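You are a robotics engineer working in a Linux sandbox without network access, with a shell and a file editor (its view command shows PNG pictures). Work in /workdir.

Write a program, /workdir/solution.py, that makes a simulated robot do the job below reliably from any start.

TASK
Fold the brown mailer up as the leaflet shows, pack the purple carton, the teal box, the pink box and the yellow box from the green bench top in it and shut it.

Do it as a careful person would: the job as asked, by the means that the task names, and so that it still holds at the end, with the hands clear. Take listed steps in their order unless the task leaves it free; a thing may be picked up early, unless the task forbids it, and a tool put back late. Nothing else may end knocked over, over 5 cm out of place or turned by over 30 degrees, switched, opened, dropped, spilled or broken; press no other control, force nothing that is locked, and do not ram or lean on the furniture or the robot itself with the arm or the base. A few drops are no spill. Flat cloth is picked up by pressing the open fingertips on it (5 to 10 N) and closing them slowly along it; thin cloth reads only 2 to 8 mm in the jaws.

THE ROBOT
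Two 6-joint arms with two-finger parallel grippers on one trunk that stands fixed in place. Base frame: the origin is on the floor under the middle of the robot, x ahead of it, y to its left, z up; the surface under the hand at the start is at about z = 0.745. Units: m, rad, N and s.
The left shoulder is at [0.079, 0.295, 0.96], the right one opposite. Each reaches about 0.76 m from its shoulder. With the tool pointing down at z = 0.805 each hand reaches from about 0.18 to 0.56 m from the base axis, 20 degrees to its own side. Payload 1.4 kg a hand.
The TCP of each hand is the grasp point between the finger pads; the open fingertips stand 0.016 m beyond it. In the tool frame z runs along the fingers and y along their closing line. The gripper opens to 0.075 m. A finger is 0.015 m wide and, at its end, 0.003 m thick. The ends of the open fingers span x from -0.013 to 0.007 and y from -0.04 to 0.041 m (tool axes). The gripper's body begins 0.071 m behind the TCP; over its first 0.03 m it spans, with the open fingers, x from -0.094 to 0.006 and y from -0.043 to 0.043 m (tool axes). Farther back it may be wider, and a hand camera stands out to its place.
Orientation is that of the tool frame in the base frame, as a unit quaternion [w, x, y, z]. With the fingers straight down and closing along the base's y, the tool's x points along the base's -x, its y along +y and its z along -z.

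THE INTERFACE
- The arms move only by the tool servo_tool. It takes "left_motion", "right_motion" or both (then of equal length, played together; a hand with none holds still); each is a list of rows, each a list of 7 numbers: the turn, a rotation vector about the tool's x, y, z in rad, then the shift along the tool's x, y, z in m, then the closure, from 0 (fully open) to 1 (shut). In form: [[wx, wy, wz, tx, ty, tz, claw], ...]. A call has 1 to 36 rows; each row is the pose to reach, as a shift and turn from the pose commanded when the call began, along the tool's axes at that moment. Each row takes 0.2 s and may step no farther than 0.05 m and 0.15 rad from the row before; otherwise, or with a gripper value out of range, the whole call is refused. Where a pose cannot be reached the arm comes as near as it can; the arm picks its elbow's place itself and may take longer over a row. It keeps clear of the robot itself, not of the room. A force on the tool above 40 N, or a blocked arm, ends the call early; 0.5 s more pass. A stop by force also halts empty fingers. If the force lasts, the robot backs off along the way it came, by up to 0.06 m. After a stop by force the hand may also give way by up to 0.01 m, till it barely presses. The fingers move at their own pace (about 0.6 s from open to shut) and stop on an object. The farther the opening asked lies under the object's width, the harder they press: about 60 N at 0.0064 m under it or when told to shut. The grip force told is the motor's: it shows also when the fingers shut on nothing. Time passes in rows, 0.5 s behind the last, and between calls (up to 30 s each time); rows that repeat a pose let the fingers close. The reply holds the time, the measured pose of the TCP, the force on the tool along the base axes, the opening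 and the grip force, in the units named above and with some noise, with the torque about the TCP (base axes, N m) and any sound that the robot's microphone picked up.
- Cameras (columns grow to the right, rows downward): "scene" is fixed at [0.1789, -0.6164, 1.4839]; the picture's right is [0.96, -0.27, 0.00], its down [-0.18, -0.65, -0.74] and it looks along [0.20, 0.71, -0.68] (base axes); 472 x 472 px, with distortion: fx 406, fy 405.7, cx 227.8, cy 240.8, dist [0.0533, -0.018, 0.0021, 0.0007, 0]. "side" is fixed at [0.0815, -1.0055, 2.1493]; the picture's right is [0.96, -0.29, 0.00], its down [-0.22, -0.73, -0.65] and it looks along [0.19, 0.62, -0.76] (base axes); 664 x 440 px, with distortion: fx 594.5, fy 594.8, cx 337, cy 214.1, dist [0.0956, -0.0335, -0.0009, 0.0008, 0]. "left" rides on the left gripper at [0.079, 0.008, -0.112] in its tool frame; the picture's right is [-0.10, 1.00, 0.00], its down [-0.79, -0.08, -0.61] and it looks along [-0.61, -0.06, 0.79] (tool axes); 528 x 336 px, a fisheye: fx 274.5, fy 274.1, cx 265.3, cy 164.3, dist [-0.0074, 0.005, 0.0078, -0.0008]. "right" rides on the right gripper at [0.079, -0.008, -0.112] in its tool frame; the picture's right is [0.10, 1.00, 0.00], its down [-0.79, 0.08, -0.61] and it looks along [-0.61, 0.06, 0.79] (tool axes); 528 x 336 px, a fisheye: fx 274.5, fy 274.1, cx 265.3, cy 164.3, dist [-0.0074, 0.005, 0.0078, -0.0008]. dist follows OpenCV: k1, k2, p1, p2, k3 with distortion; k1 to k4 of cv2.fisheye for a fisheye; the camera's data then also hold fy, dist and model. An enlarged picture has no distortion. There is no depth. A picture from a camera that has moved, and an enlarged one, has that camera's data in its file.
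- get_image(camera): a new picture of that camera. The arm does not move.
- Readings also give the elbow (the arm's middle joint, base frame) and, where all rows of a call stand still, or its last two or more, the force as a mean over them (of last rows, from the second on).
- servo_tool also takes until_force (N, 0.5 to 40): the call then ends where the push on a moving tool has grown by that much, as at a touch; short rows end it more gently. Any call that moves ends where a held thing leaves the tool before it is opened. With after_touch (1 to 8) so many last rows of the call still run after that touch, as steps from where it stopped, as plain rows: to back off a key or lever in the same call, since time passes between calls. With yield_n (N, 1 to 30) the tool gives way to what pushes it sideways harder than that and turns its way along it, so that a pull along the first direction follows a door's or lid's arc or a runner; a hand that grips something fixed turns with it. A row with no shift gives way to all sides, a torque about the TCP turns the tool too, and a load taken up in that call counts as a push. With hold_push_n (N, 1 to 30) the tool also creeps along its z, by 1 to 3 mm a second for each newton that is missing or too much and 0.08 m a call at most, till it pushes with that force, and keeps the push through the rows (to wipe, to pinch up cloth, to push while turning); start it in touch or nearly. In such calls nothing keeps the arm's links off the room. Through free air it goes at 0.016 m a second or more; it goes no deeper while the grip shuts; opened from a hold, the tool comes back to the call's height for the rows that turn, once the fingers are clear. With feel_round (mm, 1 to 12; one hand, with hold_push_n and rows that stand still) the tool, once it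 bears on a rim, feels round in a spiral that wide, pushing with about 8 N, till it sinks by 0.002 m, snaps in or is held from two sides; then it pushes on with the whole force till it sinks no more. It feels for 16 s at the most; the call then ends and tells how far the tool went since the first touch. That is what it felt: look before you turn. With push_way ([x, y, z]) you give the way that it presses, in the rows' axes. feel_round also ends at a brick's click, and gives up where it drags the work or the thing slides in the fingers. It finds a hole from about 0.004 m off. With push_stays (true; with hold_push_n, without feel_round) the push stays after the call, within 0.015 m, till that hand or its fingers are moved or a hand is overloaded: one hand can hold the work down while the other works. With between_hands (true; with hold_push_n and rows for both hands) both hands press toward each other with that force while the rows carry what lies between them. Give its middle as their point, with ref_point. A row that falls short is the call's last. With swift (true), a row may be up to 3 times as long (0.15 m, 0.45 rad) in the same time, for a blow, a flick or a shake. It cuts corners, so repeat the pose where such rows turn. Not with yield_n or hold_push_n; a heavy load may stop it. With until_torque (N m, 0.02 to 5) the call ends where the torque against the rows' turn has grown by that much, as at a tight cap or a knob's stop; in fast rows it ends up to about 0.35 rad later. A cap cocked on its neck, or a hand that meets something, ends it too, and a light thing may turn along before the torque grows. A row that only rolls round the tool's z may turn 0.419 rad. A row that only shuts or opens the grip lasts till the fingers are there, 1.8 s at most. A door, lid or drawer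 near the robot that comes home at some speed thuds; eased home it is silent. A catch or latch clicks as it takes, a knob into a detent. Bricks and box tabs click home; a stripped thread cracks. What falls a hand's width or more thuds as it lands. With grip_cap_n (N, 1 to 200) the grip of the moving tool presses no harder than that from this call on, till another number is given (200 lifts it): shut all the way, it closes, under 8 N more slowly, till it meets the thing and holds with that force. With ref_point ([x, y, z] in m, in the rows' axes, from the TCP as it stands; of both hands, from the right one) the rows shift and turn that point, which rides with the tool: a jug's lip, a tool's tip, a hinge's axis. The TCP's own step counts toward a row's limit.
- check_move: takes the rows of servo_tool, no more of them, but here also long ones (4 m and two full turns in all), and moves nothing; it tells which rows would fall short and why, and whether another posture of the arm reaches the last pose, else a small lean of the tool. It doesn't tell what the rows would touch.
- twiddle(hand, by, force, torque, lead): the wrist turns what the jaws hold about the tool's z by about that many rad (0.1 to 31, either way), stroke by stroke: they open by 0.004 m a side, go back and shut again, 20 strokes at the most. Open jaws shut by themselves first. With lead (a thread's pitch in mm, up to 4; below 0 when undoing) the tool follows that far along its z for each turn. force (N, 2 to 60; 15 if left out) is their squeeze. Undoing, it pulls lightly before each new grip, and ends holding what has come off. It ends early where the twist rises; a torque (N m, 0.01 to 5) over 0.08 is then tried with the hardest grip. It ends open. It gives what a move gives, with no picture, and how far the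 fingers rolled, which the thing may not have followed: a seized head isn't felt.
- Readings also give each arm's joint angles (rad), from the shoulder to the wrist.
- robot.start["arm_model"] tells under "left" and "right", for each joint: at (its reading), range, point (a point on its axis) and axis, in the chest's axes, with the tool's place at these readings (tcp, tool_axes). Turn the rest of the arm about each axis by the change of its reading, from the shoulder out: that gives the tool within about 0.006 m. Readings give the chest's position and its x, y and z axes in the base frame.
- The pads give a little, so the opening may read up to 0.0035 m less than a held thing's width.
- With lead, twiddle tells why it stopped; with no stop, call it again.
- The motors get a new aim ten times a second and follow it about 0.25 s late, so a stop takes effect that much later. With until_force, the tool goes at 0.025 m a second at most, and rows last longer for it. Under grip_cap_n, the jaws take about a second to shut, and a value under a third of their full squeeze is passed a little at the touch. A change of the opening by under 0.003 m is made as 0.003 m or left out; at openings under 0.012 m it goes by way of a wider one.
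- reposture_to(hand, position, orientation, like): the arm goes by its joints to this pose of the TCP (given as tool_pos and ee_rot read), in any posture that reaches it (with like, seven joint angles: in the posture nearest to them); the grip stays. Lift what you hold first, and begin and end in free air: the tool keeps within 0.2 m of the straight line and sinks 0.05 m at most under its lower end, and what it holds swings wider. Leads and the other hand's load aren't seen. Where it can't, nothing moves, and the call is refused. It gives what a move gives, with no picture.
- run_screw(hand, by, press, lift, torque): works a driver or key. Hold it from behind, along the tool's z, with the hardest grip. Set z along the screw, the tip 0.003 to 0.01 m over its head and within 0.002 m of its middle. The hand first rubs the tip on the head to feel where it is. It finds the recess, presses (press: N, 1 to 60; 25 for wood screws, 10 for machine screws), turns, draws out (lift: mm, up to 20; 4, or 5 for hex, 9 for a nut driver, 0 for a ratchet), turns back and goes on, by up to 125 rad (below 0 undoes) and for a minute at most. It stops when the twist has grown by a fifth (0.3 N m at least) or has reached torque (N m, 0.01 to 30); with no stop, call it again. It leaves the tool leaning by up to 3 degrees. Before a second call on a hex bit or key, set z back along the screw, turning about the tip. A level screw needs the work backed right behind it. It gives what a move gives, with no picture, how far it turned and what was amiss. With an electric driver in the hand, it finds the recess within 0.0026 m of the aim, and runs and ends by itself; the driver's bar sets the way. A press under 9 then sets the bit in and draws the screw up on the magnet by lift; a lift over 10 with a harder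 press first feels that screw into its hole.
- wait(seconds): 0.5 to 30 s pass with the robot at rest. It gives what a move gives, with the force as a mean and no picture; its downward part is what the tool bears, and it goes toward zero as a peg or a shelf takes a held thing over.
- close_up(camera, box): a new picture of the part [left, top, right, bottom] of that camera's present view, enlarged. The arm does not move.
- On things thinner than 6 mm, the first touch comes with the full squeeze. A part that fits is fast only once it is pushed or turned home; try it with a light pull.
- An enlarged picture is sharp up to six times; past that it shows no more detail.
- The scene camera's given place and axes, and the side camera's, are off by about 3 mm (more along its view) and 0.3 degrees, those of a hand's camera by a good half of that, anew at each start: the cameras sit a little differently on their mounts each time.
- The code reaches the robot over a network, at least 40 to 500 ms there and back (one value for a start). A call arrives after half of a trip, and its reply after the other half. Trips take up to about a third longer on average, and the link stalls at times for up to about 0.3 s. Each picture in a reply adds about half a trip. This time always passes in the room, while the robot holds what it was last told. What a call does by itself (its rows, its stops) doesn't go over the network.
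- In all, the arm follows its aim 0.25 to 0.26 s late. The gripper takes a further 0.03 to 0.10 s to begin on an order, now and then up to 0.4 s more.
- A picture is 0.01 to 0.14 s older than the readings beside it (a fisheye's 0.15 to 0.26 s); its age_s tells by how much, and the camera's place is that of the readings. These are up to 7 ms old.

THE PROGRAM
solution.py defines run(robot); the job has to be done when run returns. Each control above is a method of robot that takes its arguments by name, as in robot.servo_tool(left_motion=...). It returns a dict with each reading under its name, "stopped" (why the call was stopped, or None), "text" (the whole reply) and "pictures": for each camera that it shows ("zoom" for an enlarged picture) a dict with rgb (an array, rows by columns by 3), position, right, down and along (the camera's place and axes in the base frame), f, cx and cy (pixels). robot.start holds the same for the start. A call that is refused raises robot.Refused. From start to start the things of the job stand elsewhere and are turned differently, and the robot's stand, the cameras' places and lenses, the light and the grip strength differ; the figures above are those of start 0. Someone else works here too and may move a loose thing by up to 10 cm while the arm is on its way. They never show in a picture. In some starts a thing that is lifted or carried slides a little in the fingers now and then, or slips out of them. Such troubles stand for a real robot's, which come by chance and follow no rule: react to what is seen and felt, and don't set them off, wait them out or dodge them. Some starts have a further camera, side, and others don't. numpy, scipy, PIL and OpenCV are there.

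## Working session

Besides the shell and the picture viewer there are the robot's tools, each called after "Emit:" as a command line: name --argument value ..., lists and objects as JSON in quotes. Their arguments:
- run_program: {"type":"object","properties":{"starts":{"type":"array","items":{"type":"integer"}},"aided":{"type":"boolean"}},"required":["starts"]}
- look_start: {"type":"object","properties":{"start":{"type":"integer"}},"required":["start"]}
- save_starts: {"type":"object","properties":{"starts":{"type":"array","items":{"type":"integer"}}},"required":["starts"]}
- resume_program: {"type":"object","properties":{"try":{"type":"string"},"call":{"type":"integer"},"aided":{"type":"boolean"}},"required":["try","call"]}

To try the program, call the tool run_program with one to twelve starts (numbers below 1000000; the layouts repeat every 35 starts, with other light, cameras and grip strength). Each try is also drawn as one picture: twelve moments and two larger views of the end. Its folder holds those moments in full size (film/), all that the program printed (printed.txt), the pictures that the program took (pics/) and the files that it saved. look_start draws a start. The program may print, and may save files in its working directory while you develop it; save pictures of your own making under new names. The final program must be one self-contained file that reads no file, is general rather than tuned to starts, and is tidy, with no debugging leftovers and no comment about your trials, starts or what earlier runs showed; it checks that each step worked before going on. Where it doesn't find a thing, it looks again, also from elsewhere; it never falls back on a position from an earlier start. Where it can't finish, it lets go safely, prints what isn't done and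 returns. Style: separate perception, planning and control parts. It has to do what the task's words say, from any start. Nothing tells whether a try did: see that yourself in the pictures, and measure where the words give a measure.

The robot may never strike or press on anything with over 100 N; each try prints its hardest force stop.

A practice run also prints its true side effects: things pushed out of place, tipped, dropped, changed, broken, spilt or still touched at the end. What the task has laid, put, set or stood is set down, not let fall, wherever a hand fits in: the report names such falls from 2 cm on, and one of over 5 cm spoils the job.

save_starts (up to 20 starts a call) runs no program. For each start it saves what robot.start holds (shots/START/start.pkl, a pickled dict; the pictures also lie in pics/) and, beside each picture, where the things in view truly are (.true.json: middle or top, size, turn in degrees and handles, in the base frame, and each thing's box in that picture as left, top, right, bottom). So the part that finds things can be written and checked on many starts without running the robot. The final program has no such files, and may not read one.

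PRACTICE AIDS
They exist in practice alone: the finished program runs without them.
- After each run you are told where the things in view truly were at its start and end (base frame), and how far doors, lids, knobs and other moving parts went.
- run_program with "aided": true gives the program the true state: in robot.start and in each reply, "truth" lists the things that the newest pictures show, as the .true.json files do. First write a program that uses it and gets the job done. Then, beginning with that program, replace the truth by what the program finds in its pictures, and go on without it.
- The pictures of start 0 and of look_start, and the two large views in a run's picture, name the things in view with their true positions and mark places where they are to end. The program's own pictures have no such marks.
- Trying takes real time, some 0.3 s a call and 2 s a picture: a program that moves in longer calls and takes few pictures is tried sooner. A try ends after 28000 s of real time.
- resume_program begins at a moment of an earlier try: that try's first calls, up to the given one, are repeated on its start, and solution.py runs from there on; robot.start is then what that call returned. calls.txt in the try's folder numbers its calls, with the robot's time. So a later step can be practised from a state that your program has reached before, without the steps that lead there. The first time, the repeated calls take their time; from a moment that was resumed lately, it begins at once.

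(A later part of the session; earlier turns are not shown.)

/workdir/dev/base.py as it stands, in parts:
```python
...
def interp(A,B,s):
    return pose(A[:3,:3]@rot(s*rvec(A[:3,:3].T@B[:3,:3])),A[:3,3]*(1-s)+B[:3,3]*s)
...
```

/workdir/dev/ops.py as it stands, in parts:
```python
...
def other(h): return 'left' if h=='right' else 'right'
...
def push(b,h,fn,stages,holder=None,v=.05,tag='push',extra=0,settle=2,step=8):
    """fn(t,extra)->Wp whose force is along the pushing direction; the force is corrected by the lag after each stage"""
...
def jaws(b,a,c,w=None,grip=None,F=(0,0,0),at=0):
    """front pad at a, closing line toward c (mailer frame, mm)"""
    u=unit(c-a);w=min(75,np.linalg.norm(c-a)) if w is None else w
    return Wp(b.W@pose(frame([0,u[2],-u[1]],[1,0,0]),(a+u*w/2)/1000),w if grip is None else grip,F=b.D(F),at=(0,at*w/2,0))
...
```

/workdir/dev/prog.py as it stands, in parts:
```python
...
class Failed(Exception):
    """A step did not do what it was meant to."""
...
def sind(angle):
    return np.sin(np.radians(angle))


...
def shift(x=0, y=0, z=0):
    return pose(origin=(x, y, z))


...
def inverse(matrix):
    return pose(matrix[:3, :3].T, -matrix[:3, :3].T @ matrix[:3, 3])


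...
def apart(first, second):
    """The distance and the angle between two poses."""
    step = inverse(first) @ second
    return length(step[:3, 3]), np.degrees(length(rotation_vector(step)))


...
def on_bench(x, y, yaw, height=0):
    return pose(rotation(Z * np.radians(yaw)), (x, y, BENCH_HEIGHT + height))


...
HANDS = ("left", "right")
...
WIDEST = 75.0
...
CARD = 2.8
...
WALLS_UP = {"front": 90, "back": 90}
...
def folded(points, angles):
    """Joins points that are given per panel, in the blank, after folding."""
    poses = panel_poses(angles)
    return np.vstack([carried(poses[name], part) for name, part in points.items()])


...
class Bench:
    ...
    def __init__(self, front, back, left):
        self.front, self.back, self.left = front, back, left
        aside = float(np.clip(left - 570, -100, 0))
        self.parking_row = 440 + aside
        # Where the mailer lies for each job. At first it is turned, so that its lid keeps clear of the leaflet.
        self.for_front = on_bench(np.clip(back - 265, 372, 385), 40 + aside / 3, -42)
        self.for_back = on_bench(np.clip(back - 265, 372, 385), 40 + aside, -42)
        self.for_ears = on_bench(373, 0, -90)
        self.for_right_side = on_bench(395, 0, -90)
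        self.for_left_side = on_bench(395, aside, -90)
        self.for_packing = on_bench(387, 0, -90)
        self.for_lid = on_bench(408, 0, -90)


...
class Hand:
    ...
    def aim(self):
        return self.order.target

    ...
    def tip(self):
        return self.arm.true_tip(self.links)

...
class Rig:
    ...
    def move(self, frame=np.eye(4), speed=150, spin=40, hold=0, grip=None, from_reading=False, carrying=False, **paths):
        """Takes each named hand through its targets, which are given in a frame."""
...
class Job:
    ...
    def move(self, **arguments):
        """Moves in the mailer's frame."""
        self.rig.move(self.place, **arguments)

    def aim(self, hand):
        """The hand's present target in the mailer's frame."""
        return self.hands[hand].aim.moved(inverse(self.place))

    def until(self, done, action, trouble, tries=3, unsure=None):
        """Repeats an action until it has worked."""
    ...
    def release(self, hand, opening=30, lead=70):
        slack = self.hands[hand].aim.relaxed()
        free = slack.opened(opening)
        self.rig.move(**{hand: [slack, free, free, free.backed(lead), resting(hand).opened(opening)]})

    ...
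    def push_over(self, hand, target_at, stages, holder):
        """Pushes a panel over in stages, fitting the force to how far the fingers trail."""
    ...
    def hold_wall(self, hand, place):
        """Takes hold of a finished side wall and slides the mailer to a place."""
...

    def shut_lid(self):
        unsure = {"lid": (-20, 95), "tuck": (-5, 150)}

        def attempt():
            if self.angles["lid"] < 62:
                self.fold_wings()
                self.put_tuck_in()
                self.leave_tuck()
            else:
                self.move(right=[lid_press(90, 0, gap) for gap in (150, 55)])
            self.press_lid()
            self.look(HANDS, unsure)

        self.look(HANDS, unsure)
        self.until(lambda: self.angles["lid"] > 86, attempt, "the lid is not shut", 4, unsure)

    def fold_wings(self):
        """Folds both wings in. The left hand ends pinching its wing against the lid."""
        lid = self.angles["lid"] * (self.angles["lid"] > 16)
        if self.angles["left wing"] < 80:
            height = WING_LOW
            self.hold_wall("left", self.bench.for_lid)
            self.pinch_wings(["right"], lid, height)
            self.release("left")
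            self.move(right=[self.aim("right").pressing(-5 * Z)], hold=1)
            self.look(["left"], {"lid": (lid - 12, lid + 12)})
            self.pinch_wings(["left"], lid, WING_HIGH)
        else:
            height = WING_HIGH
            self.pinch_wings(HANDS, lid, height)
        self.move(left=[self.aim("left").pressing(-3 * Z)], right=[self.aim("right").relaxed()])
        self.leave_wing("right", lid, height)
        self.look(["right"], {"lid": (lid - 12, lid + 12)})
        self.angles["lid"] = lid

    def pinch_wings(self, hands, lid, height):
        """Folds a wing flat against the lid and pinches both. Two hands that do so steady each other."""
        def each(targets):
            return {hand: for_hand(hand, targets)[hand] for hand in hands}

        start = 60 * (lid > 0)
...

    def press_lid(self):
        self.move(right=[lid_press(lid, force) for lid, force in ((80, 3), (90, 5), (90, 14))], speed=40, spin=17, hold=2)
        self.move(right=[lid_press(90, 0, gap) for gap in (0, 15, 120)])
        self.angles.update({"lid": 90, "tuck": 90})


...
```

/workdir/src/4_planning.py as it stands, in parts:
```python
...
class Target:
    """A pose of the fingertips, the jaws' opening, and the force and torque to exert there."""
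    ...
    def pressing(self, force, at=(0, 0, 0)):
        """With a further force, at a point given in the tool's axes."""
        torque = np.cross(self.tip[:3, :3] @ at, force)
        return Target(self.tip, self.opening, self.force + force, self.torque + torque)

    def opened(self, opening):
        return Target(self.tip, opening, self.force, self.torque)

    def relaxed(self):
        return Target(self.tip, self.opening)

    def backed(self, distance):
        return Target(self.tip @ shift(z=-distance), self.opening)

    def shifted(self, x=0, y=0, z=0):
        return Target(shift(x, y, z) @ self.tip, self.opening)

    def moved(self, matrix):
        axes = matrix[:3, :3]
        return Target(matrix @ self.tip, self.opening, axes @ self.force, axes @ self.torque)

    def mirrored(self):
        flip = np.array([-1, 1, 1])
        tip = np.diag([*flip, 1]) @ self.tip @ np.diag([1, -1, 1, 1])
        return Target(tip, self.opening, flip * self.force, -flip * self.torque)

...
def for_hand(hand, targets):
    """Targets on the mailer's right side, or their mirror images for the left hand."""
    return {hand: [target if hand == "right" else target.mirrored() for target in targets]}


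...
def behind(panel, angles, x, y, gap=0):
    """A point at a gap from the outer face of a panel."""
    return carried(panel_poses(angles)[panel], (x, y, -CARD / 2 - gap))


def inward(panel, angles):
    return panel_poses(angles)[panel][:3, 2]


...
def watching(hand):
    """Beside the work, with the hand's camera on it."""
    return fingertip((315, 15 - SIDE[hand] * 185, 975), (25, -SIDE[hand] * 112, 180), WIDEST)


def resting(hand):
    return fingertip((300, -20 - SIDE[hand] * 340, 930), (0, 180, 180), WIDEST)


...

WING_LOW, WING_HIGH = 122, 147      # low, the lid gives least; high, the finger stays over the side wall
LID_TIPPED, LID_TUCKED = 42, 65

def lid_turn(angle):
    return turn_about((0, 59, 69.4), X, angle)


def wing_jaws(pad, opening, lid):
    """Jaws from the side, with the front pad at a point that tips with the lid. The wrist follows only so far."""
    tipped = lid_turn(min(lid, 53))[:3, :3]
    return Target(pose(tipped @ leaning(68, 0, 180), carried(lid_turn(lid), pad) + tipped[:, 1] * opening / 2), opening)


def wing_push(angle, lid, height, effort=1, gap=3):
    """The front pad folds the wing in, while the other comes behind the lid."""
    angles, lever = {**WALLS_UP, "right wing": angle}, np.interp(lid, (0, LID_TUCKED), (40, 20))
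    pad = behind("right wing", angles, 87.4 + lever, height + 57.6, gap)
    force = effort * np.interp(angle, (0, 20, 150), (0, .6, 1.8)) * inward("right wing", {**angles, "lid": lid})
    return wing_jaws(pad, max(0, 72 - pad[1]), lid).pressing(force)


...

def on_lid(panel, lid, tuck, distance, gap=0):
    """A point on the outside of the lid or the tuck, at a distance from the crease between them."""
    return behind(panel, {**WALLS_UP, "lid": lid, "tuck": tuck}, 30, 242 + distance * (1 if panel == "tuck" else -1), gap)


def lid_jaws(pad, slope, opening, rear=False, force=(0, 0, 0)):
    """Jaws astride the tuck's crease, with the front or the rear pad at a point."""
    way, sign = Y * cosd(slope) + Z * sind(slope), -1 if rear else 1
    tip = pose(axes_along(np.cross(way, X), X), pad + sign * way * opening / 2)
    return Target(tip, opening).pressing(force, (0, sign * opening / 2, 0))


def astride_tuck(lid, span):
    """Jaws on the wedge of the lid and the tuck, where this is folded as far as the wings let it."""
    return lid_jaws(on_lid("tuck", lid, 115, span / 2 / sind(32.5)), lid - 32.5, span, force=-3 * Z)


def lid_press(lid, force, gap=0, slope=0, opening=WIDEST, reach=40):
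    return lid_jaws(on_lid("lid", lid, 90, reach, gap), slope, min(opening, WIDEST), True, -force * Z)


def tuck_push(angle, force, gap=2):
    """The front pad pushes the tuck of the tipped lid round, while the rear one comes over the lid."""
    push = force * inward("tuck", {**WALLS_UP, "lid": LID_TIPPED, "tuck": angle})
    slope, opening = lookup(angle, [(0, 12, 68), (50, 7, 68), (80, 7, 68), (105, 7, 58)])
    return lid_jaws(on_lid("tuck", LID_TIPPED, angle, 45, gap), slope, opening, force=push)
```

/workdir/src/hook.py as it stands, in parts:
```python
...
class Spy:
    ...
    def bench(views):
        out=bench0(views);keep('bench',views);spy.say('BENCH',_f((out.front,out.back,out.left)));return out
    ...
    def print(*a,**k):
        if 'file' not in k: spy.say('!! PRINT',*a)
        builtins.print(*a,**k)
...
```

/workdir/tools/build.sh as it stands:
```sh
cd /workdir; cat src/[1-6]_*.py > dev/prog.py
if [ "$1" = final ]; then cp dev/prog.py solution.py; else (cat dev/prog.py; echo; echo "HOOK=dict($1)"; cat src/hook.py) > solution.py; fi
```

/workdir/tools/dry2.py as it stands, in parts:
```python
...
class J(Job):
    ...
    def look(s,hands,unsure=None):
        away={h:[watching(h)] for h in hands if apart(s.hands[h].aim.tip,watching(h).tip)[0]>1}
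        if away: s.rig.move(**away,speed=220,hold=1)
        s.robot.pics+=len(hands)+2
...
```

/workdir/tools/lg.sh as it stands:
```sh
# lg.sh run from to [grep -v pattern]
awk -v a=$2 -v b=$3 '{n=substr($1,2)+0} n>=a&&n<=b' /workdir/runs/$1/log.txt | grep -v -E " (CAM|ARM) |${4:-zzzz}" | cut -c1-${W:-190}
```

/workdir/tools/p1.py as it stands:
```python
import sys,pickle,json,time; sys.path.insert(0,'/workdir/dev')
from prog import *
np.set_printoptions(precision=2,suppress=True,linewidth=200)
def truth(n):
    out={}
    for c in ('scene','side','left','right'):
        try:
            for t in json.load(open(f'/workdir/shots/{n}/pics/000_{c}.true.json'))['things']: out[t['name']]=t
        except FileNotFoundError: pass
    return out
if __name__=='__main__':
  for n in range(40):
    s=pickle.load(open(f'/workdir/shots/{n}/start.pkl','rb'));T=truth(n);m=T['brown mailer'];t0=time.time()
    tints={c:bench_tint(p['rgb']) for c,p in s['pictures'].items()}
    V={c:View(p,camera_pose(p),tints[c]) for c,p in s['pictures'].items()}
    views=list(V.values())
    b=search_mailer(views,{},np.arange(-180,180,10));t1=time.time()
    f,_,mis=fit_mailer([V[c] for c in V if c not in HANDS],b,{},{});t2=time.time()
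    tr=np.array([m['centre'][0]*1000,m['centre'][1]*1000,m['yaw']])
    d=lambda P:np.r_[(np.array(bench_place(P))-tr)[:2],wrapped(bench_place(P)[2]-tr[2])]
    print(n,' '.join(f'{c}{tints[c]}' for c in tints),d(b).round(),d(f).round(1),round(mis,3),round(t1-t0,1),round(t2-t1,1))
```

```bash
cd /workdir && python3 - <<'E'
import sys; sys.path.insert(0,'tools'); from ed import *
cut(4,"WING_LOW, WING_HIGH","def lid_turn",'''WING_HEIGHT = 122       # higher up, the finger would be in the tuck's way
LID_TIPPED, LID_TUCKED = 42, 65


''')
cut(4,"def wing_push(","def on_lid",'''def wing_push(angle, lid, effort=1, gap=3):
    """The front pad folds the wing in, while the other comes behind the lid."""
    angles, lever = {**WALLS_UP, "right wing": angle}, np.interp(lid, (0, LID_TUCKED), (40, 14))
    pad = behind("right wing", angles, 87.4 + lever, WING_HEIGHT + 57.6, gap)
    force = effort * np.interp(angle, (0, 20, 150), (0, .6, 1.8)) * inward("right wing", {**angles, "lid": lid})
    return wing_jaws(pad, max(0, 72 - pad[1]), lid).pressing(force)


def wing_pinch(lid):
    return wing_jaws(np.array([65, 60.4 - 2 * CARD, WING_HEIGHT]), 2 * CARD, lid).opened(0)


''')
cut(4,"def astride_tuck(","def lid_press",'''def astride_tuck(lid, span, force=0):
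    """Jaws on the wedge of the lid and the tuck, where this is folded as far as the wings let it."""
    target = lid_jaws(on_lid("tuck", lid, 115, span / 2 / sind(32.5)), lid - 32.5, span)
    return target.pressing(force * target.tip[:3, 2])


''')
sub(2,"self.for_lid = on_bench(408, 0, -90)","self.for_lid = on_bench(404, 0, -90)")
cut(6,"    def shut_lid(self):","    def press_lid(self):",'''    def shut_lid(self):
        unsure = {"lid": (-20, 95), "tuck": (-20, 150)}

        def attempt():
            if self.angles["lid"] < 62:
                self.fold_wings()
                self.put_tuck_in()
            else:
                self.move(right=[lid_press(90, 0, gap) for gap in (150, 55)])
            self.press_lid()
            self.look(HANDS, unsure)

        self.look(HANDS, unsure)
        self.until(lambda: self.angles["lid"] > 86, attempt, "the lid is not shut", 4, unsure)

    def fold_wings(self):
        """Folds both wings in. The left hand ends pinching its wing against the lid, and holds that tipped."""
        lid = self.angles["lid"] * (self.angles["lid"] > 16)
        if lid == 0:
            self.hold_wall("left", self.bench.for_lid)
            self.pinch_wings(["right"], lid)
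            self.release("left")
            self.move(right=[self.aim("right").pressing(-5 * Z)], hold=1)
            self.look(["left"], {"lid": (-12, 12)})
        self.pinch_wings(HANDS if lid else ["left"], lid)
        unfolding = [wing_push(angle, lid, max(0, (angle - 97) / 53)) for angle in range(165, 70, -15)]
        self.move(left=[self.aim("left").pressing(-3 * Z)], right=[self.aim("right").relaxed()])
        self.move(right=unfolding, speed=50)
        self.move(right=[unfolding[-1].backed(70)])
        tipping = [wing_pinch(angle).mirrored().pressing(-2.5 * Z) for angle in np.linspace(lid, LID_TIPPED, 7)]
        self.rig.move(right=[watching("right")], speed=220)
        self.move(left=tipping[1:], speed=50, spin=17, hold=1)
        self.angles["lid"] = LID_TIPPED

    def pinch_wings(self, hands, lid):
        """Folds a wing flat against the lid and pinches both. Two hands that do so steady each other."""
        def each(targets):
            return {hand: for_hand(hand, targets)[hand] for hand in hands}

        start = 60 * (min(self.angles[f"{hand} wing"] for hand in hands) > 80)
        ready = wing_push(start, lid, 0, 28).opened(0)
        self.rig.move(**{hand: [resting(hand).opened(0)] for hand in hands}, speed=220)
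        self.move(**each([ready.backed(45), ready]))
        self.move(**each([wing_push(angle, lid) for angle in range(start, 151, 15)]), speed=60, hold=1)
        self.move(**each([wing_pinch(lid)]), hold=3, grip=200)
        for hand in hands:
            if not 3.8 < self.hands[hand].width < 8:
                raise Failed(f"the {hand} wing is not folded")
            self.angles[f"{hand} wing"] = 104

    def put_tuck_in(self):
        for _ in range(3):
            self.look(["right"], {"lid": (LID_TIPPED - 10, LID_TIPPED + 10), "tuck": (-20, 120)})
            if self.fold_tuck():
                return self.guide_tuck()
            print("Trying again: the tuck is not folded.")
            free = self.aim("right").relaxed().opened(WIDEST)
            self.move(right=[free, free, free.shifted(z=90), free.shifted(170, 0, 90)], grip=200)
        raise Failed("the tuck does not fold")

    def fold_tuck(self):
        """Folds the tuck and squeezes it toward the lid. Tells whether the two make a wedge in the jaws."""
        right, pinch, start = self.hands["right"], self.aim("left"), np.clip(self.angles["tuck"], 0, 70)

        def target_at(angle, extra):
            return tuck_push(angle, np.interp(angle - start, (0, 15, 105), (0, 2.8, 4.2)) + extra)

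        def holder(push):
            moment = push.torque + np.cross((push.tip - pinch.tip)[:3, 3], push.force)
            return Target(pinch.tip, 0, pinch.force - .7 * push.force * (1, 1, 0), -.8 * moment * X)

        ready = tuck_push(start, 0, 16)
        self.move(right=[ready.shifted(170, 0, 15), ready])
        self.move(right=[tuck_push(start, 0, 4)], speed=50)
        self.push_over("right", target_at, [start, *[angle for angle in (40, 75, 105) if angle > start + 10]], holder)
        if apart(right.tip, right.aim.tip)[0] > 22:
            return False
        self.move(right=[astride_tuck(LID_TIPPED, 48, 5).opened(28)], left=[pinch], hold=7, grip=14)
        self.angles["tuck"] = 55
        return 32 < right.width < 58

    def guide_tuck(self):
        """Both hands lower the lid till the tuck is behind the front wall. The right one ends on the lid.

        Jaws that went on squeezing would drive the wedge out, so they stay as they are and are pressed on it."""
        span, lids = self.hands["right"].width, np.linspace(LID_TIPPED, LID_TUCKED, 5)
        pinches = [wing_pinch(lid).mirrored().moved(self.place) for lid in lids]
        moved_back = (inverse(self.place) @ self.hands["right"].tip - astride_tuck(LID_TIPPED, span).tip)[1, 3]
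        self.place = self.place @ shift(y=moved_back)
        self.rig.move(left=pinches, right=[astride_tuck(lid, span, 6).moved(self.place).opened(span - .7) for lid in lids],
                      speed=40, spin=17, hold=2)
        free = pinches[-1].opened(16)
        self.rig.move(left=[free, free, free.backed(45)], speed=40)
        self.rig.move(left=[free.backed(80), resting("left")])
        self.move(right=[lid_press(lid, 3, 0, slope, span + wider, span / 2 / sind(32.5))
                         for lid, slope, wider in ((69, 28, 4), (71, 20, 10), (72, 8, 18), (73, 0, WIDEST))],
                  speed=40, spin=17, hold=1, grip=200)

''')
E
grep -n "def watching" -A8 src/4_planning.py; grep -n "def resting" -A4 src/4_planning.py; cat tools/dry2.py | head -60; sh tools/build.sh "first=7,resume=('076_start20',482)"
```

```text
77:def watching(hand):
78-    """Beside the work, with the hand's camera on it."""
79-    return fingertip((315, 15 - SIDE[hand] * 185, 975), (25, -SIDE[hand] * 112, 180), WIDEST)
80-
81-
82-def resting(hand):
83-    return fingertip((300, -20 - SIDE[hand] * 340, 930), (0, 180, 180), WIDEST)
84-
85-
82:def resting(hand):
83-    return fingertip((300, -20 - SIDE[hand] * 340, 930), (0, 180, 180), WIDEST)
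84-
85-
86-def surveying(hand):
import sys,pickle,inspect,collections; sys.path.insert(0,'/workdir/dev'); sys.path.insert(0,'/workdir/tools')
import rig as OLD
from arm import Kin
from p1 import truth
import prog
from prog import *
class Mock:
    class Refused(Exception): pass
    def __init__(s,n):
        s.start=pickle.load(open(f'/workdir/shots/{n}/start.pkl','rb'));s.kin={h:Kin(s.start['arm_model'][h]) for h in HANDS}
        s.arm={h:Arm(h,s.start) for h in HANDS};s.q={h:np.array(s.start[h+'_joint angles'])[JOINTS] for h in HANDS};s.qc=dict(s.q)
        s.C={h:Hand(h,s.start).tcp for h in HANDS};s.t=0;s.w={h:75 for h in HANDS};s.n=0;s.warn=collections.OrderedDict();s.pics=0
    def reply(s):
        r={'stopped':None,'text':'','heard':'click' if getattr(s,'fat',0) and s.n%5==0 else '','t':s.t}
        for h in HANDS:
            T=s.arm[h].chain(s.q[h])[0]@inverse(TIP);w=Rotation.from_matrix(T[:3,:3]).as_quat()
            r.update({h+'_tool_pos':T[:3,3]/1000,h+'_ee_rot':[w[3],*w[:3]],h+'_grip_width':s.w[h]/1000,h+'_joint angles':np.insert(s.q[h],2,0)})
        return r
    def note(s,k,v):
        f=[x for x in inspect.stack(0) if isinstance(x.frame.f_locals.get('self'),Job) and x.function not in('move','until','<lambda>','<dictcomp>')]
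        key=(k,'/'.join(f'{x.function}:{x.lineno}' for x in f[:2]));s.warn[key]=min(s.warn.get(key,999),round(float(v),2))
    def servo_tool(s,**kw):
        hs=[h for h in HANDS if h+'_motion' in kw];C=dict(s.C);s.n+=1;worst={}
        for i in range(len(kw[hs[0]+'_motion'])):
            for h in hs:
                r=kw[h+'_motion'][i];T=C[h]@pose(rotation(r[:3]),np.array(r[3:6])*1000);d,a=apart(s.C[h],T);assert d<=50 and a<=8.59
                s.C[h]=T;Tm=T.copy();Tm[:3,3]/=1000;q,e=s.kin[h].ik(Tm,s.qc[h]);s.qc[h]=q
                s.q[h]=np.clip(s.q[h],q-Hand.LAG_RISING,q+Hand.LAG_FALLING);s.w[h]=max(75*(1-r[6]),8.8*getattr(s,"fat",0))
                def W(k,v): worst[k]=min(worst.get(k,999),v)
                if e>1e-3: W('ik '+h,-e*1000)
                m=min((q-s.arm[h].low).min(),(s.arm[h].high-q).min())
                m2=np.minimum(s.q[h]-s.arm[h].low,s.arm[h].high-s.q[h])
                if m2.min()<.2 and s.step>1: W(f'near {h} j{m2.argmin()+1}',m2.min())
                if m<.03: W(f'limit {h} j{np.argmin(np.minimum(q-s.arm[h].low,s.arm[h].high-q))}',m)
                b=OLD.body_gap(s.kin[h],q,s.w[h]/1000)
                if b<0: W('body '+h,b)
                p,rad=OLD.hull(s.kin[h],s.q[h],s.w[h]/1000);lo=((p[:,2]-rad)*1000-745)[np.r_[0:18,23:len(p)]].min()
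                if lo<-5: W('low '+h,lo)
                P,R=p*1000,rad*1000;f,_,l=s.bench
                g=(length(np.maximum(np.c_[P[:,0]-f-200,l-50-P[:,1],P[:,2]-912,865-P[:,2]],0))-R).min()
                if g<12: W('sill',g)
                g=(l+10-P[:,1]-R).min()
                if g<12: W('wall',g)
                for b in s.job.boxes.values() if s.step not in(0,1,6) else ():
                    if not b.packed:
                        g=(length(np.maximum(np.abs(carried(inverse(b.place),P)-Z*b.size[2]/2)-b.size/2,0))-R).min()
                        if g<8: W('box',g)
            c=OLD.clearance(s.kin,s.qc,{h:s.w[h]/1000 for h in HANDS})
            if c<8: W('arms',c)
            s.t+=.2
        for k,v in worst.items(): s.note(k,v)
        s.t+=.9
        return s.reply()
    def reposture_to(s,**k): return s.reply()
    def wait(s,seconds): s.t+=seconds;return s.reply()
class J(Job):
    def __init__(s,robot,n):
        super().__init__(robot);s.T=truth(n);s.robot=robot;s.n=n
        s.eyes.whole=s.eyes.close=lambda *a:None
        w=s.rig._read
```

Emit:
resume_program --try "076_start20" --call 482 --aided true

```text
start 20: the program ran to its end; ended at 1132 s after 80 calls; force stops 1, the hardest at 40 N; side effects: none; picture: runs/077_start20/film.png
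truly, at the start (base frame, m): brown mailer middle [0.465, 0.114, 0.746], turned -84.0 degrees; purple carton middle [0.407, -0.202, 0.759], turned 76.0 degrees; brown mailer inside top [0.469, 0.114, 0.748], turned -84.0 degrees; teal box middle [0.658, -0.095, 0.753], turned -136.0 degrees; pink box middle [0.584, 0.352, 0.753], turned -18.0 degrees; yellow box middle [0.467, 0.416, 0.753], turned 24.0 degrees; brown mailer right front ear middle [0.385, -0.016, 0.746], turned to -0.0 degrees (shut 90.0, open 0.0); brown mailer right wall top middle [0.481, -0.055, 0.746], turned to 0.0 degrees (shut 90.0, open 0.0); brown mailer right inner wall middle [0.485, -0.092, 0.746], turned to 0.0 degrees (shut 90.0, open 0.0); brown mailer right outer wall middle [0.478, -0.018, 0.746], turned to -0.0 degrees (shut 90.0, open 0.0); brown mailer front wall middle [0.372, 0.105, 0.746], turned to 0.0 degrees (shut 90.0, open 0.0); brown mailer right back ear middle [0.568, 0.002, 0.746], turned to 0.0 degrees (shut 90.0, open 0.0); brown mailer left front ear middle [0.361, 0.226, 0.746], turned to -0.0 degrees (shut 90.0, open 0.0); brown mailer left inner wall middle [0.444, 0.32, 0.746], turned to 0.0 degrees (shut 90.0, open 0.0); brown mailer back wall middle [0.557, 0.123, 0.746], turned to -0.0 degrees (shut 90.0, open 0.0); brown mailer left wall top middle [0.448, 0.283, 0.746], turned to 0.0 degrees (shut 90.0, open 0.0)
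truly, at the end (base frame, m): brown mailer middle [0.419, 0.0, 0.746], turned -89.0 degrees; purple carton middle [0.462, 0.009, 0.762], turned 1.0 degrees; brown mailer inside top [0.423, 0.0, 0.748], turned -89.0 degrees; teal box middle [0.404, 0.005, 0.756], turned -92.0 degrees; pink box middle [0.401, 0.057, 0.756], turned -91.0 degrees; yellow box middle [0.404, -0.039, 0.756], turned 85.0 degrees; brown mailer right wall top middle [0.421, -0.095, 0.815], turned to 78.0 degrees (shut 90.0, open 0.0); brown mailer left wall top middle [0.418, 0.095, 0.815], turned to 81.5 degrees (shut 90.0, open 0.0); brown mailer right front ear middle [0.388, -0.096, 0.779], turned to 89.5 degrees (shut 90.0, open 0.0); brown mailer left front ear middle [0.385, 0.095, 0.779], turned to 89.5 degrees (shut 90.0, open 0.0); brown mailer right outer wall middle [0.421, -0.099, 0.781], turned to 89.7 degrees (shut 90.0, open 0.0); brown mailer right inner wall middle [0.42, -0.092, 0.782], turned to 101.3 degrees (shut 90.0, open 0.0); brown mailer right lid wing middle [0.422, -0.081, 0.787], turned to 103.1 degrees (shut 90.0, open 0.0); brown mailer left outer wall middle [0.418, 0.098, 0.781], turned to 89.7 degrees (shut 90.0, open 0.0); brown mailer left inner wall middle [0.418, 0.091, 0.782], turned to 97.8 degrees (shut 90.0, open 0.0); brown mailer left lid wing middle [0.42, 0.071, 0.793], turned to 130.0 degrees (shut 90.0, open 0.0)
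truly, parts that move: brown mailer right front ear turns from 90 (shut) to 0 (open) degrees: -0 at the start, -3.9 to 161.4 on the way, 89.5 at the end; brown mailer right wall top turns from 90 (shut) to 0 (open) degrees: 0 at the start, 0 to 80.1 on the way, 78 at the end; brown mailer right inner wall turns from 90 (shut) to 0 (open) degrees: 0 at the start, 0 to 111.8 on the way, 101.3 at the end; brown mailer right outer wall turns from 90 (shut) to 0 (open) degrees: -0 at the start, -0 to 91.6 on the way, 89.7 at the end; brown mailer front wall turns from 90 (shut) to 0 (open) degrees: 0 at the start, 0 to 136.6 on the way, 89.4 at the end; brown mailer right back ear turns from 90 (shut) to 0 (open) degrees: 0 at the start, -1.1 to 148.5 on the way, 89.5 at the end; brown mailer left front ear turns from 90 (shut) to 0 (open) degrees: -0 at the start, -3.9 to 164 on the way, 89.5 at the end; brown mailer left inner wall turns from 90 (shut) to 0 (open) degrees: 0 at the start, 0 to 110.6 on the way, 97.8 at the end
```

```bash
cd /workdir; W=210 sh tools/lg.sh 077_start20 511 600
```

```text
#511 1039s pinch_wings l(-127 88 122)e(2 -8 -6) | 
#512 1042s pinch_wings l(-55 54 122)e(-6 4 -1)F(1 2 -0) | Lwing=150
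#513 1044s pinch_wings l(-65 58 122)e(6 -3 -1)w5.5 | Lwing=172
#514 1045s fold_wings l(-65 58 122)e(6 -3 -0)F(0 0 -3)w5.5 r(57 57 122)e(1 -2 -2)w5.9 | 
#515 1047s fold_wings r(102 47 122)e(-0 1 1) | Rwing=104 M(413 -7 1 -91 0)
#516 1049s fold_wings r(167 47 148)e(2 5 -1) | 
#517 1051s fold_wings r(171 -84 230)e(-8 3 5)r(1 2 2) | 
#518 1056s fold_wings l(-65 23 108)e(-2 -2 1)F(0 0 -2)w5.4 | b=91 lid=41 M(413 -7 4 -91 1) ye(36 -14 14 -5 1)
#522 1057s LOOK put_tuck_in d(-1.0 2.6 0.1) lid=40/41 tuck=7/-1 mis 0.016 0.2s 
#523 1062s fold_tuck r(30 -7 204)e(-6 -0 -1) | 
#524 1063s fold_tuck r(30 -15 195)e(-0 2 -1) | 
#525 1066s push_over l(-59 21 108)e(1 -3 -0)F(0 0 -2)w5.5 r(30 -28 169)e(-0 2 6)F(0 -0 -3) | lid=43 tuck=19 M(413 -6 1 -92 0) ye(38 -15 11 -5 0)
#526 1068s push_over l(-59 21 108)e(1 -3 -0)F(0 -2 -2)w5.5 r(30 -26 142)e(1 -5 -2)F(0 2 -5) | tuck=63
#527 1069s push_over l(-59 21 108)e(1 -1 -0)F(0 -3 -2)w5.4 r(30 -17 123)e(2 1 -5)F(-0 5 -3) | tuck=103
#528 1072s fold_tuck l(-59 21 108)e(-0 -2 -2)F(0 0 -2)w6.1 r(30 -13 118)e(1 2 -4)F(0 1 -5)w45.8 | tuck=115 M(417 -6 1 -90 0)
#529 1075s guide_tuck l(-65 9 90)e(3 -0 5)w6.9 r(30 -27 88)e(0 4 7)F(0 3 -5) | lid=59 M(418 -3 1 -89 0)
#530 1077s guide_tuck l(-107 -5 100)e(-1 1 1) | Lwing=103 M(422 3 1 -88 0)
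#531 1083s guide_tuck l(-317 -121 185)e(-2 5 -2) | 
#532 1086s guide_tuck r(30 -47 92)e(-2 10 1)F(0 0 -3) | lid=68 tuck=104
#533 1088s press_lid r(30 -53 71)e(-4 6 6)F(0 0 -14) | lid=82 tuck=97 M(419 0 1 -89 0)
#534 1091s press_lid r(30 -53 191)e(-5 4 1) | Lwing=108
#535 1094s shut_lid l(-197 -104 230)e(-1 2 2) r(173 -97 230)e(-1 3 4) | 
#541 1097s LOOK shut_lid d(1.3 1.2 -0.1) lid=84/82 tuck=90/97 mis 0.003 0.3s 
#542 1102s shut_lid r(30 -53 126)e(-0 -3 3) | 
#543 1106s press_lid r(30 -53 71)e(2 -5 4)F(0 0 -14) | Lwing=111
#544 1108s press_lid r(30 -53 191)e(-5 4 -1) | Lwing=114 lid=84
#545 1110s shut_lid r(175 -104 230)e(-1 3 4) | 
#550 1112s LOOK shut_lid d(1.3 1.2 -0.1) lid=85/84 tuck=88/95 mis 0.003 0.3s 
#551 1117s shut_lid r(30 -53 126)e(-1 0 1) | 
#552 1120s !! stopped in row 12 (right hand): the force on the tool passed its limit at 40 N (the readings are from after the stop); the commanded pose is now the measured one
#555 1124s press_lid r(30 -53 71)e(1 -4 -6)F(0 0 -14) | Lwing=130 lid=91 tuck=88
#556 1126s press_lid r(30 -53 191)e(-4 5 -0) | 
#557 1128s shut_lid r(175 -104 230)e(-1 2 4) | 
#562 1130s LOOK shut_lid d(1.3 2.7 0.0) lid=90/91 tuck=90/88 mis 0.004 0.3s 
#562 1130s == END  {'Rfe': 90, 'Rtop': 78, 'Rinner': 101, 'Router': 90, 'f': 89, 'Rbe': 90, 'Lfe': 90, 'Linner': 98, 'b': 91, 'Ltop': 82, 'Louter': 90, 'Lbe': 90, 'Lwing': 130, 'lid': 91, 'tuck': 88, 'Rwing': 1
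```

```bash
cd /workdir && W=190 sh tools/lg.sh 076_start20 411 460; sed -n '/^PACKING/,/^def next_slide/p' src/4_planning.py
```

```text
#411 854s pack_box l(-200 -16 114)e(-4 3 2) | 
#412 856s travel l(-429 74 84)e(-2 0 1) | 
#414 858s BOX pink True (509 442 15) d(-0.7 0.9 -0.2) 
#415 860s pack_box l(-441 108 7)e(-2 1 0) | pi(546 371 8 -73 0)
#416 862s pack_box l(-441 108 7)e(-1 2 -0) | 
#417 863s pack_box l(-441 108 7)e(-0 -0 -1) | 
#418 869s pack_box l(-441 108 7)e(0 -2 -1) | 
#419 871s pack_box l(-432 73 84)e(-3 9 6) | 
#419 871s !! PRINT Trying again: the pink box is not in the jaws.
#420 872s let_go l(-432 73 84)e(-1 2 3) r(364 -98 185)e(1 1 -1) | 
#421 874s let_go l(-425 49 138)e(-3 7 8) | 
#422 876s let_go l(-316 -103 185)e(0 3 1) | 
#423 877s let_go r(364 -98 185)e(2 2 -1) | 
#424 880s travel l(-432 73 84)e(-0 0 2) | 
#427 882s BOX pink True (544 378 16) d(-0.5 0.5 -0.2) 
#428 885s travel l(-366 109 84)e(3 -1 -3) | 
#430 886s BOX pink True (544 379 17) d(0.2 1.1 0.2) 
#431 889s pack_box l(-377 144 7)e(-0 1 1) | 
#432 893s pack_box l(-377 144 7)e(-3 6 3)w40.4 | 
#433 896s lower_in l(-151 -10 27)e(-1 -1 -1)w40.4 | M(383 -65 1 -90 0) pu(-9 43 17 0 0) te(-6 -15 11 -2 0) pi(384 148 26 -90 11)
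#434 900s lower_in r(174 -84 230)e(-1 2 -2) | 
#438 901s LOOK lower_in d(0.1 0.7 -0.4)  mis 0.010 0.1s 
#439 906s lower_in r(303 -77 185)e(-1 -0 -2) | 
#440 909s lower_in l(-38 -10 96)e(0 -1 1)w40.4 | M(384 -69 1 -92 0) pi(-43 -25 97 1 12)
#441 911s lower_in l(-47 -6 46)e(-1 0 -0)w40.4 | pi(-51 -20 46 1 11)
#442 913s touch_down l(-52 -4 15)e(-1 -1 2)F(0 0 -2)w40.4 | pi(-59 -19 16 1 12)
#443 915s leave_box l(-37 -40 93)e(1 -1 -2) | pi(-61 -18 11 0 0)
#444 916s pack_box l(-34 -12 121)e(-4 4 2) | 
#448 922s nudge l(-79 -15 36)e(-0 1 1) | 
#449 923s nudge l(-83 -13 11)e(1 0 9) | M(383 -66 1 -93 0)
#450 925s nudge l(-67 -19 101)e(4 2 -1) | 
#451 927s pack_box l(-186 -10 121)e(-3 1 2) | 
#452 930s travel l(-489 12 83)e(-3 0 0) | 
#455 933s BOX yellow True (429 440 -166) d(3.0 -0.2 -1.2) 
#456 936s pack_box l(-499 46 6)e(-0 2 0) | 
#457 940s pack_box l(-499 46 6)e(-1 6 1)w36.8 | 
#458 944s lower_in l(-181 -10 26)e(0 -0 -1)w36.8 | ye(367 116 27 90 13)
#459 947s lower_in r(113 -64 230)e(-0 2 -3) | 
PACKING = {"purple carton": (0, 28, 180, 21, 0), "teal box": (0, -13, -90, 0, 0),
           "pink box": (-54, -13, -90, 0, 11), "yellow box": (52, -13, -90, 0, -13)}
# The strokes by which shut fingers then close up the gaps, to leave room for the next box and the lid's wings.
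NUDGES = {"purple carton": ((0, -2, 13), (0, 27, 13)), "pink box": ((-83, -13, 11), (-66, -13, 11)),
          "yellow box": ((81, -13, 11), (62, -13, 11))}


def packing_grasps(box):
    return [box_grasp(box, 25 if box.size[1] > 30 else 12, azimuth) for azimuth in (0, 180)]


def packed_pose(box):
    """The box's pose in the mailer at the moment when its lowest edge touches the floor."""
    x, y, yaw, about_x, about_y = PACKING[box.name]
    tilted = pose(rotation(np.radians([about_x, about_y, 0])) @ rotation(Z * np.radians(yaw)), (x, y, 0))
    return shift(z=CARD - carried(tilted, box.corners)[:, 2].min()) @ tilted


def over(target, height):
    """Higher up in the mailer, on a line that leans with the hand and away from the lid."""
    return target.shifted(-target.tip[0, 2] * height, -.07 * height, height)


def beside(target):
    """Clear of the mailer's left wall."""
    return over(target, 80).shifted(x=-165 - target.tip[0, 3])


# ---- Sliding the blank (base frame) --------------------------------------------------

PRESSING_SPOTS = folded(inner_points(15, 14), {}) * (1, 1, 0)


def next_slide(place, goal, bench):
```

```bash
cd /workdir && for s in 1 24 9 20 0 25 19 14 3 7 21 8; do echo -n "$s: "; awk '/== STEP fold the lid/{exit} {print}' runs/076_start$s/log.txt > /tmp/x.txt; for b in pu te pi ye; do grep -oE " $b\([^)]*\)" /tmp/x.txt | tail -1 | tr -d '\n'; done; echo -n " | "; grep -E "nudge l\((-83|81) " /tmp/x.txt | grep -oE "e\([^)]*\) \|" | tr -d '\n|'; echo; done; echo; for s in 1 7 8; do grep -B9 "not in the jaws" runs/076_start$s/log.txt | cut -c1-150 | grep -v CAM; done
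```

```text
1:  pu(-2 44 17 0 0) te(-3 -16 12 0 2) pi(-58 -17 11 -0 0) ye(39 -10 11 -6 0) | e(-0 -2 6) e(0 0 1) 
24:  pu(-4 43 17 0 0) te(-0 -18 11 0 0) pi(-40 -12 11 0 0) ye(41 -11 11 -6 0) | e(0 -4 0) e(-2 2 2) 
9:  pu(0 43 17 -1 0) te(-3 -15 11 -4 0) pi(-45 -12 11 -1 0) ye(41 -8 11 -4 0) | e(1 -0 -1) e(1 1 2) 
20:  pu(-9 43 17 0 0) te(-6 -15 11 -2 0) pi(-61 -18 11 0 0) ye(37 -15 11 -5 0) | e(1 0 9) e(-0 0 2) 
0:  pu(1 43 17 0 0) te(-1 -16 11 2 1) pi(-43 -11 11 0 0) ye(39 -16 11 -4 0) | e(0 1 1) e(2 1 3) 
25:  pu(3 41 17 -3 0) te(4 -14 11 3 0) pi(-38 -7 11 3 0) ye(43 -11 11 -5 0) | e(-0 -2 -0) e(1 -0 2) 
19:  pu(-2 44 17 -0 0) te(-2 -17 11 -3 0) pi(-42 -15 11 -3 0) ye(40 -13 11 -3 0) | e(1 -1 1) e(1 2 2) 
14:  pu(-1 43 17 0 0) te(-2 -17 11 0 0) pi(-44 -15 11 0 0) ye(38 -16 11 -3 0) | e(1 0 1) e(2 -2 1) 
3:  pu(-7 43 17 0 0) te(-3 -13 12 -1 1) pi(-44 -13 11 2 0) ye(41 -10 11 -4 0) | e(1 0 2) e(-1 1 0) 
7:  pu(-2 43 17 0 0) te(4 -16 11 0 0) pi(-38 -13 11 -0 0) ye(40 -14 11 -1 0) | e(1 0 1) e(1 -1 1) 
21:  pu(4 43 17 -1 0) te(-1 -20 12 0 2) pi(-40 -11 11 2 0) ye(41 -14 11 -3 0) | e(1 -1 -0) e(1 2 3) 
8:  pu(-4 42 17 -2 0) te(-1 -19 12 -1 2) pi(-41 -17 11 1 0) ye(42 -14 11 -4 0) | e(2 -2 3) e(-2 -1 -0) 

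#85 110s touch_down l(-376 96 2)e(-1 -2 2)F(0 0 -2)w36.7 | ye(368 442 8 105 0)
#86 112s leave_box l(-374 79 87)e(-2 7 2) | 
#87 115s travel l(-252 183 89)e(1 1 1) | 
#89 117s BOX pink True (496 332 -12) d(-3.2 -0.3 -1.1) 
#90 119s transfer l(-247 204 6)e(2 2 2) | pi(551 274 8 90 0)
#91 120s transfer l(-247 204 6)e(1 3 4) | 
#92 121s transfer l(-247 204 6)e(1 0 2) | 
#93 127s transfer l(-247 204 6)e(1 -0 0) | 
#94 129s transfer l(-254 188 89)e(1 8 1) | 
#94 129s !! PRINT Trying again: the pink box is not in the jaws.
#431 884s LOOK roll_sides d(0.9 0.8 -0.3) Louter=91/90 f=93/88 b=90/90 mis 0.004 0.5s 
#431 884s == STEP pack the boxes | 
#432 891s travel l(-436 -93 94)e(0 2 -0) | f=89
#434 892s BOX purple True (314 439 16) d(-1.7 0.9 1.0) 
#435 895s pack_box l(-440 -82 11)e(3 -2 -1) | pu(382 502 14 -77 0)
#436 896s pack_box l(-440 -82 11)e(-3 2 3) | 
#437 897s pack_box l(-440 -82 11)e(-2 1 3) | 
#438 903s pack_box l(-440 -82 11)e(0 1 2) | 
#439 905s pack_box l(-435 -99 94)e(-4 7 4) | 
#439 905s !! PRINT Trying again: the purple carton is not in the jaws.
#90 131s touch_down l(-339 47 2)e(-1 -4 1)F(0 0 -2)w36.9 | ye(454 439 8 104 1)
#91 133s leave_box l(-328 17 82)e(4 8 4) | 
#92 135s park l(-206 -96 185)e(-1 6 1) | 
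#93 140s travel r(330 41 94)e(-2 0 -2) | 
#95 141s BOX purple True (394 -242 102) d(-1.1 0.1 -0.5) 
#96 144s transfer r(346 47 11)e(0 -1 -2) | pu(476 -230 14 10 0)
#97 145s transfer r(346 47 11)e(0 -1 -1) | 
#98 151s transfer r(346 47 11)e(2 -4 1) | 
#99 153s transfer r(329 42 94)e(-3 8 3) | 
#99 153s !! PRINT Trying again: the purple carton is not in the jaws.
```

```bash
cd /workdir && for s in 14 7; do grep -B7 -A1 "missed its hold" runs/076_start$s/log.txt | cut -c1-170; echo; done; for s in 24 21 0; do grep -B4 -A3 "passed its limit" runs/076_start$s/log.txt | cut -c1-190|head -9; echo; done; grep -B6 -A1 "left wing is not" runs/076_start9/log.txt | cut -c1-170;  grep -B4 -A2 "out of reach" runs/076_start7/log.txt | cut -c1-170 | head -8
```

```text
#230 444s shut r(45 -67 47)e(-2 1 1)w2.6 | f=79
#231 445s turn_back_wall r(52 -83 50)e(-4 -1 -2)w2.6 | M(389 18 2 -42 1)
#232 447s turn_back_wall r(85 -68 136)e(2 2 -0)w2.6 | f=72 M(422 5 80 -46 18)
#233 452s turn_back_wall l(-90 105 116)e(1 0 -1) | M(419 5 80 -46 18)
#234 454s shut l(-90 105 116)e(4 2 0) | 
#235 459s release l(-261 154 185)e(4 -6 3) | 
#236 460s turn_back_wall r(52 -83 47)e(-9 -4 5)r(-1 3 0)w2.6 | f=82 M(384 17 2 -43 0)
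#236 460s !! PRINT Trying again: the left hand has missed its hold.
#237 461s let_go l(-267 170 185)e(1 -2 3) r(45 -67 47)e(-9 -3 4)w2.6 | 

#235 441s shut r(45 -65 47)e(-0 0 -0)w2.5 | M(394 41 2 -48 0)
#236 442s turn_back_wall r(49 -66 50)e(0 -2 -2)w2.5 | M(389 35 2 -44 0)
#237 444s turn_back_wall r(82 -49 136)e(4 1 0)w2.5 | f=74 M(428 19 75 -47 15)
#238 448s turn_back_wall l(-105 110 116)e(1 -3 1) | M(425 18 75 -47 15)
#239 450s shut l(-105 110 116)e(2 -1 1) | 
#240 456s release l(-260 130 185)e(3 -0 2) | 
#241 458s turn_back_wall r(49 -66 47)e(-11 -3 5)r(-1 4 0)w2.7 | f=83 M(385 42 2 -44 1)
#241 458s !! PRINT Trying again: the left hand has missed its hold.
#242 458s let_go l(-251 151 185)e(3 -0 2) r(45 -65 47)e(-11 -2 5)w2.5 | 

#119 232s transfer r(205 171 6)e(3 24 27)r(6 -0 -1) | 
#120 233s transfer r(205 171 6)e(4 1 -4) | 
#121 234s transfer r(205 171 6)e(-2 1 3) | 
#122 239s transfer r(205 171 6)e(-7 8 10)w38.5 | te(624 -201 8 -30 0)
#123 240s !! stopped in row 3 (right hand): the force on the tool passed its limit at 40 N (the readings are from after the stop); the commanded pose is now the measured one
#125 243s !! failed transfer stopped in row 3 (right hand): the force on the tool passed its limit at 40 N (the readings are from after the stop); the commanded pose is now the measured one
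#125 243s !! PRINT Trying again: stopped in row 3 (right hand): the force on the tool passed its limit at 40 N (the readings are from after the stop); the commanded pose is now the measured 
#126 244s let_go r(198 173 6)e(1 -2 -4) | te(621 -200 8 -30 0)
#127 246s let_go l(-329 -146 190)e(-0 -0 0) r(198 173 6)e(1 -2 -4)w40.3 | 

#130 203s transfer l(-127 42 8)e(0 -2 -1)w39.0 | 
#131 207s transfer l(-471 239 30)e(-4 6 4)w38.4 | te(572 363 30 -75 1)
#132 209s touch_down l(-471 239 3)e(-4 -1 10)F(0 0 -2)w38.4 | te(565 362 9 -75 2)
#133 210s touch_down l(-471 239 2)e(-4 -1 9)F(0 0 -5)w38.4 | 
#134 211s !! stopped in row 2 (left hand): the force on the tool passed its limit at 40 N (the readings are from after the stop); the commanded pose is now the measured one
#136 212s !! failed leave_box stopped in row 2 (left hand): the force on the tool passed its limit at 40 N (the readings are from after the stop); the commanded pose is now the measured one
#136 212s !! PRINT Trying again: stopped in row 2 (left hand): the force on the tool passed its limit at 40 N (the readings are from after the stop); the commanded pose is now the measured o
#137 213s let_go l(-472 235 2)e(0 0 -0) r(253 -16 185)e(-0 0 -0) | 
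#138 215s let_go l(-469 224 61)e(-0 8 2) | 

#399 718s roll_side l(-93 37 34)e(1 -2 -2)F(1 0 -9)w1.9 r(91 -14 86)e(-7 -2 2)F(-1 -0 -1) | Router=91 Rtop=41 Rfe=99 Rbe=98 Rinner=13 Lbe=99 M(393 6 1 -92 0)
#400 721s roll_side l(-93 37 34)e(3 -2 -1)F(0 0 -9)w1.9 r(89 -14 24)e(1 1 0)F(2 0 -1) | Rtop=74 Rfe=90 Rbe=90 Rinner=95 b=82
#401 722s lock_side l(-90 31 30)e(-1 0 0)F(0 0 -9)w1.9 | Router=89 Rinner=98 b=90
#402 723s squeeze_side r(95 -14 24)e(-7 8 3) | Rtop=71 Rinner=89 Lbe=96 M(397 3 1 -89 0)
#403 724s !! stopped in row 1 (left hand): the force on the tool passed its limit at 40 N (the readings are from after the stop); the commanded pose is now the measured one
#406 727s squeeze_side r(95 -14 24)e(-2 5 2)w8.4 | Rtop=74 Rinner=107
#407 729s lock_side r(95 -14 24)e(1 3 -2)F(0 0 -24)w9.3R(-1 -1 23) | Rtop=78 Rinner=103
#408 731s .. heard: click, click

#523 1084s fold_wings l(-198 -95 230)e(1 2 2) | 
#527 1086s LOOK fold_wings d(1.3 -0.0 0.3) lid=1/1 mis 0.018 0.2s 
#528 1091s pinch_wings l(-319 -128 185)e(1 -3 -2) | 
#529 1096s pinch_wings l(-127 88 147)e(9 -8 -8) | 
#530 1099s pinch_wings l(-55 54 147)e(-27 23 -6)r(4 4 4)F(1 2 -0) | lid=-1 Lwing=32 M(403 -11 2 -92 0)
#531 1101s pinch_wings l(-65 58 147)e(-3 10 -2)r(3 1 0) | M(406 -10 1 -94 0)
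#531 1101s !! PRINT Trying again: the left wing is not folded.
#532 1102s let_go l(-65 58 147)e(-3 9 -2) r(56 58 122)e(8 -2 -4)w5.9 | 
#600 1206s fold_wings r(65 58 122)e(-2 1 -0)F(0 0 -5)w5.9 | 
#601 1210s fold_wings l(-201 -90 230)e(0 2 5) | 
#605 1211s LOOK fold_wings d(-0.0 0.6 0.5) lid=1/1 mis 0.017 0.2s 
#606 1216s pinch_wings l(-322 -123 185)e(3 -0 -1) | 
#606 1216s !! failed pinch_wings a pose is out of reach
#606 1216s !! PRINT Trying again: a pose is out of reach.
#607 1217s let_go l(-322 -123 185)e(2 0 1) r(56 57 122)e(-2 1 -1)w5.9 | 
#608 1218s let_go l(-322 -123 185)e(2 0 1) | 
```

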